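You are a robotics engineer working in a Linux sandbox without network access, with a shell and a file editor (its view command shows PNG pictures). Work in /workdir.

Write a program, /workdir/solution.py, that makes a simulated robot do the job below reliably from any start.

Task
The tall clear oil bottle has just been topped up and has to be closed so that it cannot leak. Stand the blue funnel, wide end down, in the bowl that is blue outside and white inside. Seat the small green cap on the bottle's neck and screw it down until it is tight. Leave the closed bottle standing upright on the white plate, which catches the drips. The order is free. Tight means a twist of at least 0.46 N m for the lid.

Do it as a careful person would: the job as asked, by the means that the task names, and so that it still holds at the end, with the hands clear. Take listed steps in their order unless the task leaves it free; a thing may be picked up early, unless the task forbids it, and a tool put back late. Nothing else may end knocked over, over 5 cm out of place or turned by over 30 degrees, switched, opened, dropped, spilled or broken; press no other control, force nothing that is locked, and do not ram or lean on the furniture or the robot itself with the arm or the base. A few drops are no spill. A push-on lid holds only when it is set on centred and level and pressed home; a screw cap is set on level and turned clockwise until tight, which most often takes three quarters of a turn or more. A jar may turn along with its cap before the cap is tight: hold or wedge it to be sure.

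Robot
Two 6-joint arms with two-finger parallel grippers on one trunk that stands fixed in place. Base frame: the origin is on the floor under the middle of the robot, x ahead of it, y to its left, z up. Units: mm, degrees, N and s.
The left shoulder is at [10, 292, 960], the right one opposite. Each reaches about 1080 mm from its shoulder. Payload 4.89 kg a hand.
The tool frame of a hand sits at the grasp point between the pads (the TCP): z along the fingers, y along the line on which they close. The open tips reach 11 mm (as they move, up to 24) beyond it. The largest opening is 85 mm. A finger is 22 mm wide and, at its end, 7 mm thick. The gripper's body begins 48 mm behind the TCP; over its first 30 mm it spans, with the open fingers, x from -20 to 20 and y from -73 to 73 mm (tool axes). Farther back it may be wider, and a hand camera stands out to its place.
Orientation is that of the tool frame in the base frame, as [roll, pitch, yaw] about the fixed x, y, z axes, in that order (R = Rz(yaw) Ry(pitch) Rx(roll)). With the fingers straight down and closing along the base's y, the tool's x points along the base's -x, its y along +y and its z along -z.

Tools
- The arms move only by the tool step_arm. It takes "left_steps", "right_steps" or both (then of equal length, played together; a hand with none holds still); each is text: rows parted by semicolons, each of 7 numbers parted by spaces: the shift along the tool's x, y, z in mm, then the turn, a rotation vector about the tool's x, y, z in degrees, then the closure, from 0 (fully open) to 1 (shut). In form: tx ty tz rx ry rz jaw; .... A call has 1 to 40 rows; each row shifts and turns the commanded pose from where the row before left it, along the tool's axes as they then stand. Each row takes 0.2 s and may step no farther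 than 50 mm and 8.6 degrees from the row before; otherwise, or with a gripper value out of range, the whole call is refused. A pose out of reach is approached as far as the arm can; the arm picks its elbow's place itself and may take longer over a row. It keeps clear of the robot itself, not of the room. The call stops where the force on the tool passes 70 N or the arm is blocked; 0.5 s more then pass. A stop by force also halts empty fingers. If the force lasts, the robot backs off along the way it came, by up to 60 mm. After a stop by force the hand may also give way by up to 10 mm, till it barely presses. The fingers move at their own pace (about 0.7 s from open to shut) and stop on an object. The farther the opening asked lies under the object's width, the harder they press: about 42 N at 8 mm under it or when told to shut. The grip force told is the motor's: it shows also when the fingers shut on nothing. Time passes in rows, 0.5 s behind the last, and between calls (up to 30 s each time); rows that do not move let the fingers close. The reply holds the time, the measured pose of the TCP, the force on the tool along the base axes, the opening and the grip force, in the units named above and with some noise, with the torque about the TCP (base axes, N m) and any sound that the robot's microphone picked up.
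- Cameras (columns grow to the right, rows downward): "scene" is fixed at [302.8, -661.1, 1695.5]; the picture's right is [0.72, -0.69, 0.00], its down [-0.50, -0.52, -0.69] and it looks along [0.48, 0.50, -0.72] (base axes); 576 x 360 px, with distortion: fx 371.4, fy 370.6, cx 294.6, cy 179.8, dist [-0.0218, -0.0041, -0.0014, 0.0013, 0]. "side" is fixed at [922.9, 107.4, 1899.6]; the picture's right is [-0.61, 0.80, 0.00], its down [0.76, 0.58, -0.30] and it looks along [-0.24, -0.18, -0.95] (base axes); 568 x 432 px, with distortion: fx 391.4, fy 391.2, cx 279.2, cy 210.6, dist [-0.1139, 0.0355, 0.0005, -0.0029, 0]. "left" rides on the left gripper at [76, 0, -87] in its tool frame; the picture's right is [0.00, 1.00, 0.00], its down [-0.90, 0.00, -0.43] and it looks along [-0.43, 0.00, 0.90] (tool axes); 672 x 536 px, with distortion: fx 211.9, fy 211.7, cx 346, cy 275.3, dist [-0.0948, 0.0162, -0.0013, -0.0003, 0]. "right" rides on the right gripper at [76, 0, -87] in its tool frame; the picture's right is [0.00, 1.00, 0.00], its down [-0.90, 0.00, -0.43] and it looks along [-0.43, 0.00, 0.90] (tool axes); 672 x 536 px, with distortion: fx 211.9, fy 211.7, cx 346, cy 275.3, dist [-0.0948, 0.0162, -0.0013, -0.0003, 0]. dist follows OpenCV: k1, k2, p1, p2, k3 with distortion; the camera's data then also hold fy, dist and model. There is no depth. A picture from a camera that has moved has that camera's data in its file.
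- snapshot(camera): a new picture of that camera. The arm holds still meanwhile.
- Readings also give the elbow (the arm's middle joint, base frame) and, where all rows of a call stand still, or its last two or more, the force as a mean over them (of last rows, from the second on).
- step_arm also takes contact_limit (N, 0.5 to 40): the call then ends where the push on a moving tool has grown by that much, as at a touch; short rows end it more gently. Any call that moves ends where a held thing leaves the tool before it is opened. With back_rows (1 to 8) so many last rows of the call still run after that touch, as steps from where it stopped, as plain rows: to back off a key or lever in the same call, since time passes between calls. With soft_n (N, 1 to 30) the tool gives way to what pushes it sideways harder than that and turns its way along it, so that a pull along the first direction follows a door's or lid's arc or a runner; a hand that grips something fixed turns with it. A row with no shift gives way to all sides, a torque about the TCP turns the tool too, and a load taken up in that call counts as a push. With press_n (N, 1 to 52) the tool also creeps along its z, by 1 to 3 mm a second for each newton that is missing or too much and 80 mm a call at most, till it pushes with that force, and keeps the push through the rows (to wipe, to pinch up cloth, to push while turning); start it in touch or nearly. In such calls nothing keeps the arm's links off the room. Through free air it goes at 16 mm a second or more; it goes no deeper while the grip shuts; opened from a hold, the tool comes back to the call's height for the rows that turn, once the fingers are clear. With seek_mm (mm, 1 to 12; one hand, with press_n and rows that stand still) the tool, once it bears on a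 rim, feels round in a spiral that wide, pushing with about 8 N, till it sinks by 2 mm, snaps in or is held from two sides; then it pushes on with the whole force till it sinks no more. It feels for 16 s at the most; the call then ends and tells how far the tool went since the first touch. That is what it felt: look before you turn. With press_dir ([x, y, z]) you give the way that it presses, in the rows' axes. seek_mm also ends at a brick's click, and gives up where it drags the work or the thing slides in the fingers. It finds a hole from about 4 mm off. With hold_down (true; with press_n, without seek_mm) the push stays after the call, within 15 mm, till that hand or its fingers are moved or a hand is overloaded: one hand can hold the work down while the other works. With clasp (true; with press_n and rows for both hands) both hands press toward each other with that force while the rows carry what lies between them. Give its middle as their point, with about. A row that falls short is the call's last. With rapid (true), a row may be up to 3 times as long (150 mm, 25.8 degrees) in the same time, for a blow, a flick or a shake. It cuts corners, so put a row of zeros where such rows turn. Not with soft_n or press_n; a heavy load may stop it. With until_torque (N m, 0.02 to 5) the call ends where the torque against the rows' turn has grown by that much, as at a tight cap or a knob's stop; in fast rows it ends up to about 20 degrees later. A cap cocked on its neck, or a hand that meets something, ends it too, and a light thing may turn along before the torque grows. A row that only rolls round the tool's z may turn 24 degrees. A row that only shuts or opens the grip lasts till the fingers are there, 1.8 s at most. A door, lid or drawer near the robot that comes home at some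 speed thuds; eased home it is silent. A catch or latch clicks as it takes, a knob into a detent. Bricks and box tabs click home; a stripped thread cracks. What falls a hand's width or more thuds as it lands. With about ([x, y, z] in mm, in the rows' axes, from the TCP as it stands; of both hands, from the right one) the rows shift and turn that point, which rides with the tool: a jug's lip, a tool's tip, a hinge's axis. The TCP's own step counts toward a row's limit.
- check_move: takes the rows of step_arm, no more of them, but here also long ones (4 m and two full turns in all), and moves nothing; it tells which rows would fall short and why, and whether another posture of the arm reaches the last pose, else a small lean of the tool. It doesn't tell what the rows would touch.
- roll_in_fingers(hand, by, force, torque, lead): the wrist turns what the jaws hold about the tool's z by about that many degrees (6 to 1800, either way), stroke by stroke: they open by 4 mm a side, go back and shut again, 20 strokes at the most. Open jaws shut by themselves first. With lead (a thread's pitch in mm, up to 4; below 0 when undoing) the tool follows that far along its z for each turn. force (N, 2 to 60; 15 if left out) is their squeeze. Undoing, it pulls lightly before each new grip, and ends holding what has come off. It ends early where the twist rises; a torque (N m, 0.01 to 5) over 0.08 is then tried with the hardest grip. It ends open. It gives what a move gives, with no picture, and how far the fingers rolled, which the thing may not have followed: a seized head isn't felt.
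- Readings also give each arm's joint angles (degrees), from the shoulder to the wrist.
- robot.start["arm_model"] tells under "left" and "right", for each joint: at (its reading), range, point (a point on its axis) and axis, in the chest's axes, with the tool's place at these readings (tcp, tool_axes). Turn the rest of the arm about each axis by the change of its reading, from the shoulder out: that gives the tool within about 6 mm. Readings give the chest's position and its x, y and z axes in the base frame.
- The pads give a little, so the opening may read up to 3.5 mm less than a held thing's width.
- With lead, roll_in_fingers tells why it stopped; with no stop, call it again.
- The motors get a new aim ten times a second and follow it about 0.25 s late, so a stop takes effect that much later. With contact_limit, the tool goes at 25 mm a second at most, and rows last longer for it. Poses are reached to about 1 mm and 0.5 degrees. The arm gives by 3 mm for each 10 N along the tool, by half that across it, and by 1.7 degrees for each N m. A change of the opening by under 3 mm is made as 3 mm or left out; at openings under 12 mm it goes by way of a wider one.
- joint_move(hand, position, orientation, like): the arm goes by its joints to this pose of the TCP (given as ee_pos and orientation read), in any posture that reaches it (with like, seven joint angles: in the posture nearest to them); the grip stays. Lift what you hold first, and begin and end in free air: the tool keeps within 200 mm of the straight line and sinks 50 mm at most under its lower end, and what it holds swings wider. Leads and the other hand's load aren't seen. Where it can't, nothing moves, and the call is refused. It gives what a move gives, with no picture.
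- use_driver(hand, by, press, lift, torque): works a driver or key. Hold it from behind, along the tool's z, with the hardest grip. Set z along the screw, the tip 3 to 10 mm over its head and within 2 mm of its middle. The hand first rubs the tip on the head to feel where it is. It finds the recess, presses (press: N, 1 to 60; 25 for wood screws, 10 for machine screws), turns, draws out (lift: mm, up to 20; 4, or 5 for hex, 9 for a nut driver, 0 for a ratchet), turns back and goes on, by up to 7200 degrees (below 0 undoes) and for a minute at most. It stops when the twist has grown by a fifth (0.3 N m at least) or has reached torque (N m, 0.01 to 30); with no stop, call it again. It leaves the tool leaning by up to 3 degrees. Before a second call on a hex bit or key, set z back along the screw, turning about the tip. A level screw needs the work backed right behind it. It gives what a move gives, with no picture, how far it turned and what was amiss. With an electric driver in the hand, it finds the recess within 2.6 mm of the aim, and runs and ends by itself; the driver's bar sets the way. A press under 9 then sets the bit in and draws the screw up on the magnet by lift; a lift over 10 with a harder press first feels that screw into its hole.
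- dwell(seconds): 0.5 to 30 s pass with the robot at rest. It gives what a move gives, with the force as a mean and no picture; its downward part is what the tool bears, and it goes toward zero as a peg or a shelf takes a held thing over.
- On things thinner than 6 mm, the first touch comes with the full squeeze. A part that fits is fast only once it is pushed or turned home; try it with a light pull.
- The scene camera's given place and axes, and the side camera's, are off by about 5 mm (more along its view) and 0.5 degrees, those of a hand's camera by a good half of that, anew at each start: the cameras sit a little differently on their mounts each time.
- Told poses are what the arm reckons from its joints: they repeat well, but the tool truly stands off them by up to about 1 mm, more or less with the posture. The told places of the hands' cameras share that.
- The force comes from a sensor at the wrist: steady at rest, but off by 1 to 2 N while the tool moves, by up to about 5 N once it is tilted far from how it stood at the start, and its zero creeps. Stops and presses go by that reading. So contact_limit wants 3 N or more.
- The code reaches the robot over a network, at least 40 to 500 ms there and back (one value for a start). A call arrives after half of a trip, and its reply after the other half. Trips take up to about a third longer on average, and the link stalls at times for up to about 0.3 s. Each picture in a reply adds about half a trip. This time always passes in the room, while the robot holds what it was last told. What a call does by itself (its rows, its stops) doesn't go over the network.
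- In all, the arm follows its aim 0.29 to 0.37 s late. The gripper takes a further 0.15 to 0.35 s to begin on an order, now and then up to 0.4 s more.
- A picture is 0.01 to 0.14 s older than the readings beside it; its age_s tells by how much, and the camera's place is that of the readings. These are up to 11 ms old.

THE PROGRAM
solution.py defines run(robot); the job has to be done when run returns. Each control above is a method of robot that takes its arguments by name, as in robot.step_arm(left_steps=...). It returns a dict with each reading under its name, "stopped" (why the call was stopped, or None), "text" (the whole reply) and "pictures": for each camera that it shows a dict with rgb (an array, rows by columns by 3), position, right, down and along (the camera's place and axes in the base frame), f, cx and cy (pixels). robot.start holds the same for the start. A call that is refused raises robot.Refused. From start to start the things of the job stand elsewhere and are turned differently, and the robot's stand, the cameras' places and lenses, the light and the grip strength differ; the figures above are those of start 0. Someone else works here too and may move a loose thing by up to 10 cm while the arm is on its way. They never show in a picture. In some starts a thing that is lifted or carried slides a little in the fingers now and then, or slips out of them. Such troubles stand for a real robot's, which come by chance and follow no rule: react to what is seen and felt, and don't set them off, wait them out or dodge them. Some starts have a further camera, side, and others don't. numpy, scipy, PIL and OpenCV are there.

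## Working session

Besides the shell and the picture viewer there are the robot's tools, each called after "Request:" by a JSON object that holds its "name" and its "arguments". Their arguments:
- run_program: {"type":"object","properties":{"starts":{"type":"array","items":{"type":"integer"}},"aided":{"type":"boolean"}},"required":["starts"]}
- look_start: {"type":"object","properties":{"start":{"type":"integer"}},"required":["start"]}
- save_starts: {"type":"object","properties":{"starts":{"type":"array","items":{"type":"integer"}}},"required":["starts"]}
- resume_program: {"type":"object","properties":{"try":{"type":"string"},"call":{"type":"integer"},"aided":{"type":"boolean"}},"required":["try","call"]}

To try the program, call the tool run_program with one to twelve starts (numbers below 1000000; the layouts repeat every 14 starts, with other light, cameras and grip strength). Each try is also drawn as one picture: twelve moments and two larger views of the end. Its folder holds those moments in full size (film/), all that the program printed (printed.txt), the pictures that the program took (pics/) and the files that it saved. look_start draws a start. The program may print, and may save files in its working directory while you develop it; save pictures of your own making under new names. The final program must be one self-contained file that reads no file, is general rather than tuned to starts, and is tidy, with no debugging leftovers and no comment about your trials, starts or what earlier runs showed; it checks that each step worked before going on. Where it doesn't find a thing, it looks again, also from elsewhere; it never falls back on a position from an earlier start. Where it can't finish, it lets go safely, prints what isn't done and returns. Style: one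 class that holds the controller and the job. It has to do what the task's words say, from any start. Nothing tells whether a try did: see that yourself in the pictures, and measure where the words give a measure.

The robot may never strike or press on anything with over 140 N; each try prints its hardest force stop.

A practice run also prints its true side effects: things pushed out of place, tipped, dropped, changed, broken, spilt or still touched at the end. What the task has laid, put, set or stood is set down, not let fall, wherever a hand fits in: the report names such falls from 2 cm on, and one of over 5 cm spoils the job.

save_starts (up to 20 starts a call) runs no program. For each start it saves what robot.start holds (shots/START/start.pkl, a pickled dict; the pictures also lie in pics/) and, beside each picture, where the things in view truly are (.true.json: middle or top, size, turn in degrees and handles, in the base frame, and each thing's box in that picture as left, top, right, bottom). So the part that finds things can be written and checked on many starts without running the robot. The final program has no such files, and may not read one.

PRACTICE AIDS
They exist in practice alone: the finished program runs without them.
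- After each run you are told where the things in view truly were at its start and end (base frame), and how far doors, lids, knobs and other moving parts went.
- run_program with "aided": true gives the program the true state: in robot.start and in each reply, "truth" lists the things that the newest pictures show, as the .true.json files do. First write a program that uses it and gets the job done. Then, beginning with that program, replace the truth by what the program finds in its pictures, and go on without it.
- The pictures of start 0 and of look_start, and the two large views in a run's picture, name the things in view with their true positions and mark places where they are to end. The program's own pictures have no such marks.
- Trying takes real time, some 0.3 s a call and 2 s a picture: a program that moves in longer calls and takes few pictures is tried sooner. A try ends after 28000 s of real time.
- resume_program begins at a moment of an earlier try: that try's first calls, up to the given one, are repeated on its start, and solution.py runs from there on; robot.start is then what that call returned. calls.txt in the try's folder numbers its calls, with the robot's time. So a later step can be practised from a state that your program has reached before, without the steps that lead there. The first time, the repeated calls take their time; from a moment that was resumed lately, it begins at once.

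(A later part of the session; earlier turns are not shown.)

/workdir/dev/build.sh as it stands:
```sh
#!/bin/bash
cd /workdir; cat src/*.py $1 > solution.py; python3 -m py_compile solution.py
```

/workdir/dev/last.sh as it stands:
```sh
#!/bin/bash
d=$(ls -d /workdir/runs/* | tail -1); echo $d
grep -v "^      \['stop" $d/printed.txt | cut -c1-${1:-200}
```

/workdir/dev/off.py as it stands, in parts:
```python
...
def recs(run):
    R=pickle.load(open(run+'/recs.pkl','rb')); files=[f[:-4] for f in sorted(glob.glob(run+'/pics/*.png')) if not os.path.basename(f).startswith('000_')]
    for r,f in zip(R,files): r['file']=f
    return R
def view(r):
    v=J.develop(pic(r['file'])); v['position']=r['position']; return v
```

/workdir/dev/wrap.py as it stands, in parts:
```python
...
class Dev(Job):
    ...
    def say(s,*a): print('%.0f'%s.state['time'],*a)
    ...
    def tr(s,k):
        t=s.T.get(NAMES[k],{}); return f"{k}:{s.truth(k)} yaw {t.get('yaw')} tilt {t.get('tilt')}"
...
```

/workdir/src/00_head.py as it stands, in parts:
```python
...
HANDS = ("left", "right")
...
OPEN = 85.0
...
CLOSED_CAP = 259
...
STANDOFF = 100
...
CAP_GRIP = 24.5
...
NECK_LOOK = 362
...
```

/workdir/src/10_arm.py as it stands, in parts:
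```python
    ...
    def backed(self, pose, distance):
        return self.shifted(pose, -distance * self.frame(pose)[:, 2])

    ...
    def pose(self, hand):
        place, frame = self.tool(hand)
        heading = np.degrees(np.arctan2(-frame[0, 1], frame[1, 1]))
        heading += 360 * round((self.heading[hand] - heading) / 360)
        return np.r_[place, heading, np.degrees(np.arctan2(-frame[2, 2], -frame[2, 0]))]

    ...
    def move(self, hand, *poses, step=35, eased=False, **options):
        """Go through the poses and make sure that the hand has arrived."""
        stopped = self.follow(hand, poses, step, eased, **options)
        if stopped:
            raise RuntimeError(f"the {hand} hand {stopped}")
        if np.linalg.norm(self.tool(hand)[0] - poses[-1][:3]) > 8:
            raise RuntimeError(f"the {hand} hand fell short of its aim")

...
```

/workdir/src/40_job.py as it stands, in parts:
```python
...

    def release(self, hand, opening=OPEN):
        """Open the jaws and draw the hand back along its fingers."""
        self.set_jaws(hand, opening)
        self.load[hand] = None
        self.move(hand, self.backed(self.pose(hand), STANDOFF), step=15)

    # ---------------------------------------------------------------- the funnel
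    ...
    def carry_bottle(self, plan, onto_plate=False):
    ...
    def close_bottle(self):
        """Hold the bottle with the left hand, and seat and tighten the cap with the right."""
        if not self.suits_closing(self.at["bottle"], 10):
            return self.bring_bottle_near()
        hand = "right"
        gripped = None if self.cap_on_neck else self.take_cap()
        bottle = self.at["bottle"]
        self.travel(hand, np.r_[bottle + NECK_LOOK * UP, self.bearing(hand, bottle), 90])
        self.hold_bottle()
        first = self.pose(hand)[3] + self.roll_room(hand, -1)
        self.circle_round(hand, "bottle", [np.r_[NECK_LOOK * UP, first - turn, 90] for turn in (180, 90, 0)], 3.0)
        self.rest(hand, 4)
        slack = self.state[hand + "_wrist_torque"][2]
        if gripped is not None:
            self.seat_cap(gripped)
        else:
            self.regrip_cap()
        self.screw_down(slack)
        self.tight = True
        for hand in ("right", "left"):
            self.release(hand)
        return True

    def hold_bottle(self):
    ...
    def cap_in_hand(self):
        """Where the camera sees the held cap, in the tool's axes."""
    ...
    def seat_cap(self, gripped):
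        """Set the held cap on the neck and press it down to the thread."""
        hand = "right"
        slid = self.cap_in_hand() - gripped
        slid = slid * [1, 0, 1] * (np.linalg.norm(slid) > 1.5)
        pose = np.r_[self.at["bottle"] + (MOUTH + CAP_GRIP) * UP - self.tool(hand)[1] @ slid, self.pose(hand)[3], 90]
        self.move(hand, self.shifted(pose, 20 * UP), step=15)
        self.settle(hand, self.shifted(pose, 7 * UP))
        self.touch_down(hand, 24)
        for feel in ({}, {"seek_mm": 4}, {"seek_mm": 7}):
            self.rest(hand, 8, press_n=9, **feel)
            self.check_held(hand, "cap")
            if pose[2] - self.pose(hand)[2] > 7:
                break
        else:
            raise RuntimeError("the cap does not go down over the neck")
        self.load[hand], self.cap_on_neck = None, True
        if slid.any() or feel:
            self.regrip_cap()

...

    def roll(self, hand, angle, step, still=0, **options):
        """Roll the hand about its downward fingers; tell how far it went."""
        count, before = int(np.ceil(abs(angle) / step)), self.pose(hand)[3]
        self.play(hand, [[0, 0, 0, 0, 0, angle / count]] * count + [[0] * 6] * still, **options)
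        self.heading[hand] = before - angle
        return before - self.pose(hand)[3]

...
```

Request:
{"name": "run_program", "arguments": {"starts": [0], "aided": true}}

```text
start 0: the program ran to its end; ended at 324 s after 159 calls; force stops 0; side effects: none; picture: runs/014_start0/film.png
truly, at the start (base frame, mm): funnel middle [743.0, -54.0, 802.0], turned -180.0 degrees; glaze bowl top [869.0, 254.0, 748.0], turned -9.0 degrees; sunflower oil bottle middle [890.0, 46.0, 876.0], turned -94.0 degrees; plate top [758.0, -462.0, 746.0], turned 70.0 degrees
truly, at the end (base frame, mm): funnel middle [870.0, 254.0, 860.0], turned -153.0 degrees; glaze bowl top [869.0, 254.0, 748.0], turned -9.0 degrees; sunflower oil bottle middle [754.0, -461.0, 883.0], turned -138.0 degrees; plate top [758.0, -462.0, 746.0], turned 70.0 degrees; lid middle [754.0, -461.0, 1014.0], turned 143.0 degrees
q 0.59 true [ 1.  -0.6 24.8] 0
177   locate bottle [-0.2  0.2  0. ] q 0.54 look 28
180   locate bottle [-0.4  0.   0. ] q 0.57 look 29
184   locate bottle [-0.4  0.   0. ] q 0.56 look 30
192 grip left shoulder 60.7 40.8 [797.9 -70.2 961.1 -33.9  19.9]
194   locate bottle [-0.4  0.6  0. ] q 0.54 look 31
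199   locate bottle [ 0.6 -0.9  0. ] q 0.69 look 32
205   locate bottle [1.7 0.  0. ] q 0.77 look 33
205 round right bottle err [0.7 0.3 0. ] mount [-1.  -0.3 -0.3]
207 cap in hand [ 6.4  0.5 12.4] q 0.97 true [-0.1  0.9 22. ] 0
214 touch right [ 800.1  -70.7 1035.3  183.    89.8] True [0.2, -0.2, 0.4]
217 press {'press_n': 9} [ 800.   -70.8 1035.2  183.    89.9] [0.3, -0.1, 9.2]
223 !! right ['the right tool went since the first touch: [-3.1, -0.3, -11.3]', 'stopped in row 8 (right hand): it sank and bears again, or is held from two sides; the commanded pose is now the measured one']
223 press {'press_n': 9, 'seek_mm': 4} [ 797.   -70.6 1023.6  182.8   90.3] [0.2, -0.2, 1.2]
232 grip right cap 36.1 41.7 [ 798.9  -70.5 1023.4  182.7   89.5]
235   roll 50 z 1022.9 Mz 0.06 F [-2.1, -2.3, 6.7]
238   roll 50 z 1022.5 Mz 0.04 F [-3.0, -2.6, 7.9]
242   roll 50 z 1022.0 Mz 0.04 F [-5.3, -1.7, 8.2]
245   roll 50 z 1021.4 Mz 0.05 F [-5.1, -0.4, 8.3]
247   roll 12 z 1021.3 Mz 0.02 F [-4.5, -0.6, 6.8]
250   roll 12 z 1021.1 Mz 0.02 F [-4.4, -0.6, 9.4]
252   roll 12 z 1020.9 Mz 0.01 F [-2.8, 0.5, 7.9]
254   roll 12 z 1020.8 Mz 0.13 F [-3.0, 1.0, 8.0]
256   roll 12 z 1020.7 Mz 0.29 F [-2.9, 2.8, 7.5]
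259   roll 9 z 1020.6 Mz 0.61 F [-3.9, 1.7, 15.5]
260   roll 2 z 1020.5 Mz 0.69 F [-4.7, 1.5, 16.8]
The cap is tight at 0.68 N m, after 270 degrees.
Setback: the right hand fell short of its aim.
278 survey plate[-5. -3.] bowl[-6.8 -0.2] bottle[-2.3  0.3] funnel[-1.7  1.2] cap[-2.3  0.3] missing [] on neck True | funnel:[878.9 258.5 797. ] yaw -153.0 tilt 0 bottle tilt 0
282 close_in bottle right [ 795.7  -70.7 1007.    25.4   85. ]
285   locate bottle [-0.7  1.3  0. ] q 1.00 look 37
287   locate bottle [-0.3  1.1  0. ] q 1.00 look 38
295 grip right neck 36.1 42.0 [ 798.4  -69.9 1007.3   25.5   84.7]
305   locate plate [-3.   0.5  0. ] q 0.70 look 39
307   locate plate [-3.1  0.6  0. ] q 0.71 look 40
311 touch right [ 754.6 -461.6 1013.5   -3.4   84.6] True [0.2, 0.3, -5.5]
320 survey plate[-3.1 -2.4] bowl[-6.8 -0.2] bottle[ 0.6 -3.6] funnel[-4.7  1.2] cap[ 0.6 -3.6] missing [] on neck True | funnel:[878.9 258.5 797. ] yaw -153.0 tilt 0 bottle tilt 0
The job is done.
cpu 15
```

```bash
cd /workdir && dev/last.sh
```

```text
/workdir/runs/014_start0
4 survey plate[-8.  3.] bowl[-17.  -2.] bottle[-11. -10.] funnel[-6. -3.] cap[nan nan] missing [] on neck False | funnel:[753. -54. 740.] yaw -180.0 tilt 0 bottle tilt 0
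19 table 740.0
24 survey plate[-5. -3.] bowl[-5. -2.] bottle[-2. -1.] funnel[-3. -3.] cap[nan nan] missing [] on neck False | funnel:[753. -54. 740.] yaw -180.0 tilt 0 bottle tilt 0
31   locate bowl [-3.7  0.1  0. ] q 0.79 look 5
35   locate bowl [-0.4  3.3  0. ] q 1.00 look 6
39   locate bowl [-3.3 -0.1  0. ] q 1.00 look 7
43   locate bowl [-0.5 -3.4  0. ] q 1.00 look 8
43 round left bowl err [ 0.1 -0.1  0. ] mount [-3.4  0.7  2.2]
51   locate cap [ 3.1 -2.  -0. ] q 0.97 look 9
55   locate cap [-2.4 -0.4  0. ] q 1.00 look 10
58   locate cap [ 0.3 -2.2 -0. ] q 1.00 look 11
62   locate cap [2.8 0.3 0. ] q 1.00 look 12
62 round right cap err [0.2 0.5 0. ] mount [ 2.3  2.8 -5.6]
68 close_in funnel left [750.  -57.  845.  -34.7  75. ]
71   locate funnel [ 0.1 -0.7  0. ] q 0.88 look 13
73   locate funnel [-0.2 -0.3  0. ] q 0.86 look 14
77 tab 180 true -180.0
80 grip left spout 18.0 41.5 [752.7 -54.6 845.2 -35.   74.9]
88   locate bowl [-0.3  0.4  0. ] q 0.56 look 15
90   locate bowl [-0.8 -0.2  0. ] q 0.57 look 16
90 lined up; foot err [-2.7 -0.8  6.8] funnel:[878.9 258.5 828. ] yaw -153.0 tilt 1 bowl:[869. 254. 740.] yaw -9.0 tilt None
95 touch left [878.3 258.  902.7 -11.3  75.2] True [0.0, 0.0, -0.3]
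104 survey plate[-2. -3.] bowl[-6.8 -0.2] bottle[-5.  2.] funnel[-1.7  1.2] cap[-1.3 -1. ] missing [] on neck False | funnel:[878.9 258.5 797. ] yaw -153.0 tilt 0 bottle tilt 0
108 close_in bottle left [ 885.    48.  1002.   -24.3   55. ]
111   locate bottle [ 1.  -1.4  0. ] q 0.65 look 19
114   locate bottle [ 1.5 -0.7  0. ] q 0.52 look 20
122 grip left neck 32.3 41.7 [ 891.    45.3 1002.5  -24.3   54.9]
130 touch left [ 798.   -73.2 1002.9  -33.9   55.2] True [0.7, 0.1, -6.5]
138 survey plate[-2. -3.] bowl[-6.8 -0.2] bottle[ 0.  -2.2] funnel[-4.7  1.2] cap[-2.8 -1. ] missing [] on neck False | funnel:[878.9 258.5 797. ] yaw -153.0 tilt 0 bottle tilt 0
146   locate cap [0.  0.4 0. ] q 1.00 look 23
152   locate cap [0.6 0.8 0. ] q 1.00 look 24
158   locate cap [0.2 0.5 0. ] q 1.00 look 25
158 round right cap err [0.5 0.3 0. ] mount [-0.1 -0.4 -0.1]
160   locate cap [0.7 1.1 0. ] q 0.99 look 26
170 grip right cap 36.3 41.0 [ 780.8 -200.2  764.8   17.    89.9]
170 cap in hand [7.7 0.7 9.6] q 0.59 true [ 1.  -0.6 24.8] 0
177   locate bottle [-0.2  0.2  0. ] q 0.54 look 28
180   locate bottle [-0.4  0.   0. ] q 0.57 look 29
184   locate bottle [-0.4  0.   0. ] q 0.56 look 30
192 grip left shoulder 60.7 40.8 [797.9 -70.2 961.1 -33.9  19.9]
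194   locate bottle [-0.4  0.6  0. ] q 0.54 look 31
199   locate bottle [ 0.6 -0.9  0. ] q 0.69 look 32
205   locate bottle [1.7 0.  0. ] q 0.77 look 33
205 round right bottle err [0.7 0.3 0. ] mount [-1.  -0.3 -0.3]
207 cap in hand [ 6.4  0.5 12.4] q 0.97 true [-0.1  0.9 22. ] 0
214 touch right [ 800.1  -70.7 1035.3  183.    89.8] True [0.2, -0.2, 0.4]
217 press {'press_n': 9} [ 800.   -70.8 1035.2  183.    89.9] [0.3, -0.1, 9.2]
223 !! right ['the right tool went since the first touch: [-3.1, -0.3, -11.3]', 'stopped in row 8 (right hand): it sank and bears again, or is held from two sides; the commanded pose is now the measur
223 press {'press_n': 9, 'seek_mm': 4} [ 797.   -70.6 1023.6  182.8   90.3] [0.2, -0.2, 1.2]
232 grip right cap 36.1 41.7 [ 798.9  -70.5 1023.4  182.7   89.5]
235   roll 50 z 1022.9 Mz 0.06 F [-2.1, -2.3, 6.7]
238   roll 50 z 1022.5 Mz 0.04 F [-3.0, -2.6, 7.9]
242   roll 50 z 1022.0 Mz 0.04 F [-5.3, -1.7, 8.2]
245   roll 50 z 1021.4 Mz 0.05 F [-5.1, -0.4, 8.3]
247   roll 12 z 1021.3 Mz 0.02 F [-4.5, -0.6, 6.8]
250   roll 12 z 1021.1 Mz 0.02 F [-4.4, -0.6, 9.4]
252   roll 12 z 1020.9 Mz 0.01 F [-2.8, 0.5, 7.9]
254   roll 12 z 1020.8 Mz 0.13 F [-3.0, 1.0, 8.0]
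256   roll 12 z 1020.7 Mz 0.29 F [-2.9, 2.8, 7.5]
259   roll 9 z 1020.6 Mz 0.61 F [-3.9, 1.7, 15.5]
260   roll 2 z 1020.5 Mz 0.69 F [-4.7, 1.5, 16.8]
The cap is tight at 0.68 N m, after 270 degrees.
Setback: the right hand fell short of its aim.
278 survey plate[-5. -3.] bowl[-6.8 -0.2] bottle[-2.3  0.3] funnel[-1.7  1.2] cap[-2.3  0.3] missing [] on neck True | funnel:[878.9 258.5 797. ] yaw -153.0 tilt 0 bottle tilt 0
282 close_in bottle right [ 795.7  -70.7 1007.    25.4   85. ]
285   locate bottle [-0.7  1.3  0. ] q 1.00 look 37
287   locate bottle [-0.3  1.1  0. ] q 1.00 look 38
295 grip right neck 36.1 42.0 [ 798.4  -69.9 1007.3   25.5   84.7]
305   locate plate [-3.   0.5  0. ] q 0.70 look 39
307   locate plate [-3.1  0.6  0. ] q 0.71 look 40
311 touch right [ 754.6 -461.6 1013.5   -3.4   84.6] True [0.2, 0.3, -5.5]
320 survey plate[-3.1 -2.4] bowl[-6.8 -0.2] bottle[ 0.6 -3.6] funnel[-4.7  1.2] cap[ 0.6 -3.6] missing [] on neck True | funnel:[878.9 258.5 797. ] yaw -153.0 tilt 0 bottle tilt 0
The job is done.
cpu 15
```

View /workdir/runs/014_start0/film.png

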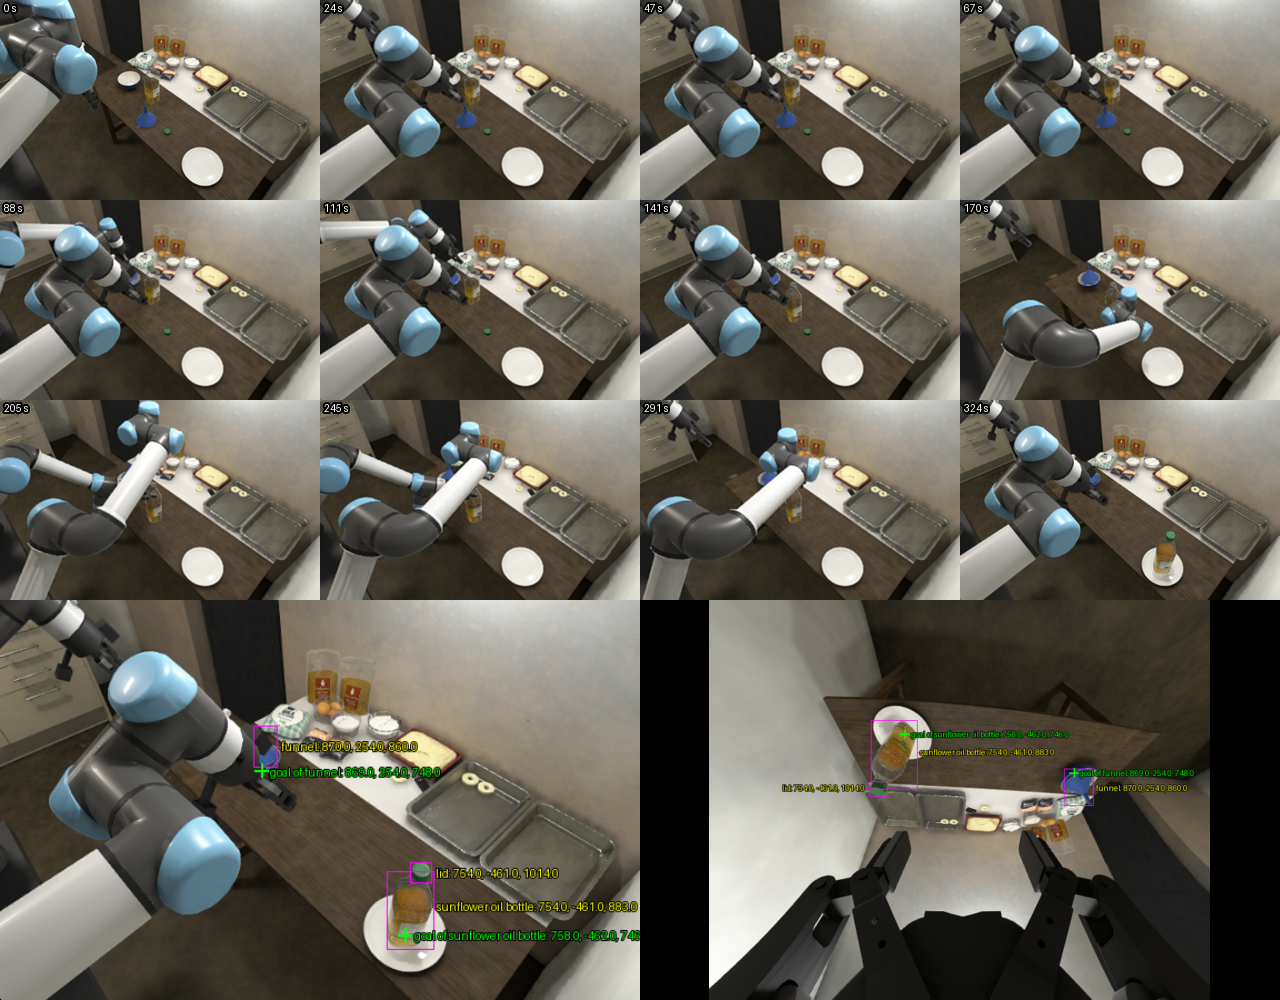

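```bash
cd /workdir && ls runs/014_start0 runs/014_start0/film; cat > /tmp/t10.py <<'E'
import sys; sys.path.insert(0,'/workdir/dev')
from off import *
R=recs('runs/014_start0'); out=[]
for r in R:
    if 'cap_in_hand' in r['caller'] or r['n'] in (31,33):
        out.append(cv2.resize(view(r)['rgb'][200:420,236:456,::-1],None,fx=2,fy=2,interpolation=cv2.INTER_CUBIC))
cv2.imwrite('/tmp/a.png',np.hstack(out))
E
python3 /tmp/t10.py
```

```text
runs/014_start0:
calls.txt
film
film.png
pics
printed.txt
recs.pkl
solution.py

runs/014_start0/film:
00_0s.png
01_24s.png
02_47s.png
03_67s.png
04_88s.png
05_111s.png
06_141s.png
07_170s.png
08_205s.png
09_245s.png
10_291s.png
11_324s.png
```

View /tmp/a.png

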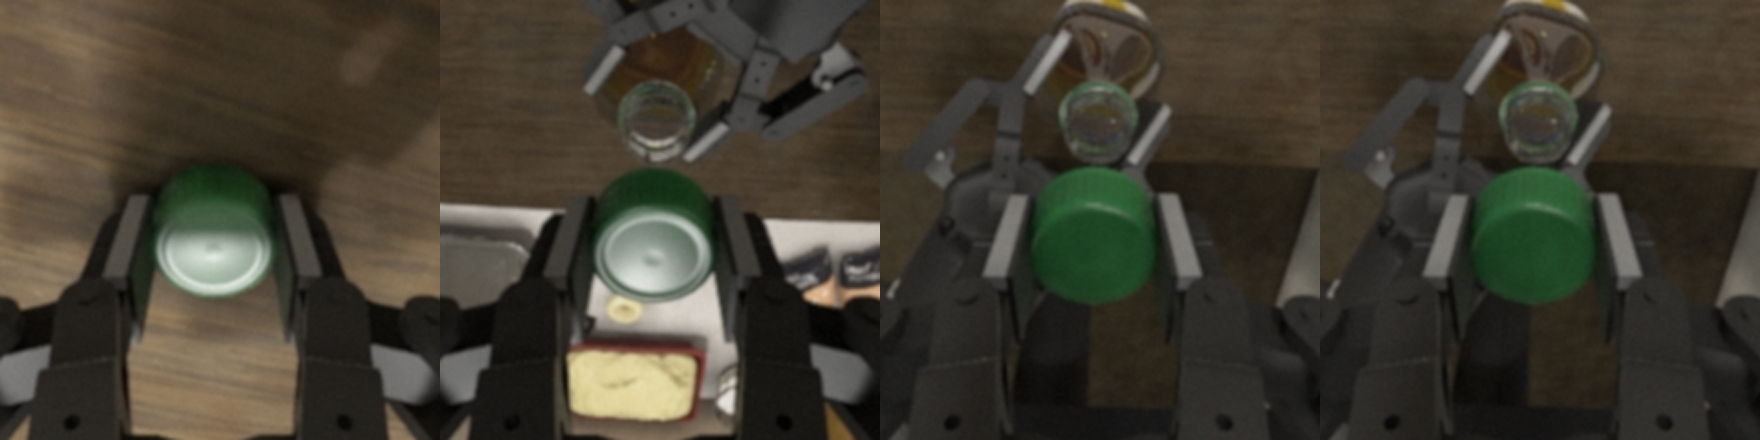

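```bash
cd /workdir && python3 - <<'E'
p='src/40_job.py'; s=open(p).read()
s=s.replace('''    def release(self, hand, opening=OPEN):''','''    def release(self, hand, opening=OPEN, distance=STANDOFF):''')
s=s.replace('''        self.move(hand, self.backed(self.pose(hand), STANDOFF), step=15)
''','''        self.move(hand, self.backed(self.pose(hand), distance), step=15)
''')
s=s.replace('''        for hand in ("right", "left"):
            self.release(hand)
        return True
''','''        self.release("right", distance=NECK_LOOK - CLOSED_CAP - CAP_GRIP)
        self.release("left")
        return True
''')
s=s.replace('''        slid = self.cap_in_hand() - gripped
        slid = slid * [1, 0, 1] * (np.linalg.norm(slid) > 1.5)
''','''        slid = (self.cap_in_hand() - gripped) * 0
''')
open(p,'w').write(s)
p='dev/wrap.py'; s=open(p).read()
s=s.replace("    def roll(s","""    def carry_bottle(s,plan,**k):
        s.say('carry',plan[0],plan[1][1],plan[1][2],plan[1][3]); return super().carry_bottle(plan,**k)
    def let_go(s):
        s.say('let go',s.load,{h:s.state[h+'_grip_width'] for h in HANDS},[s.tr(k) for k in ('cap','funnel','bottle')]); super().let_go()
    def roll(s""")
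open(p,'w').write(s)
E
dev/build.sh dev/wrap.py
```

```text
(no output)
```

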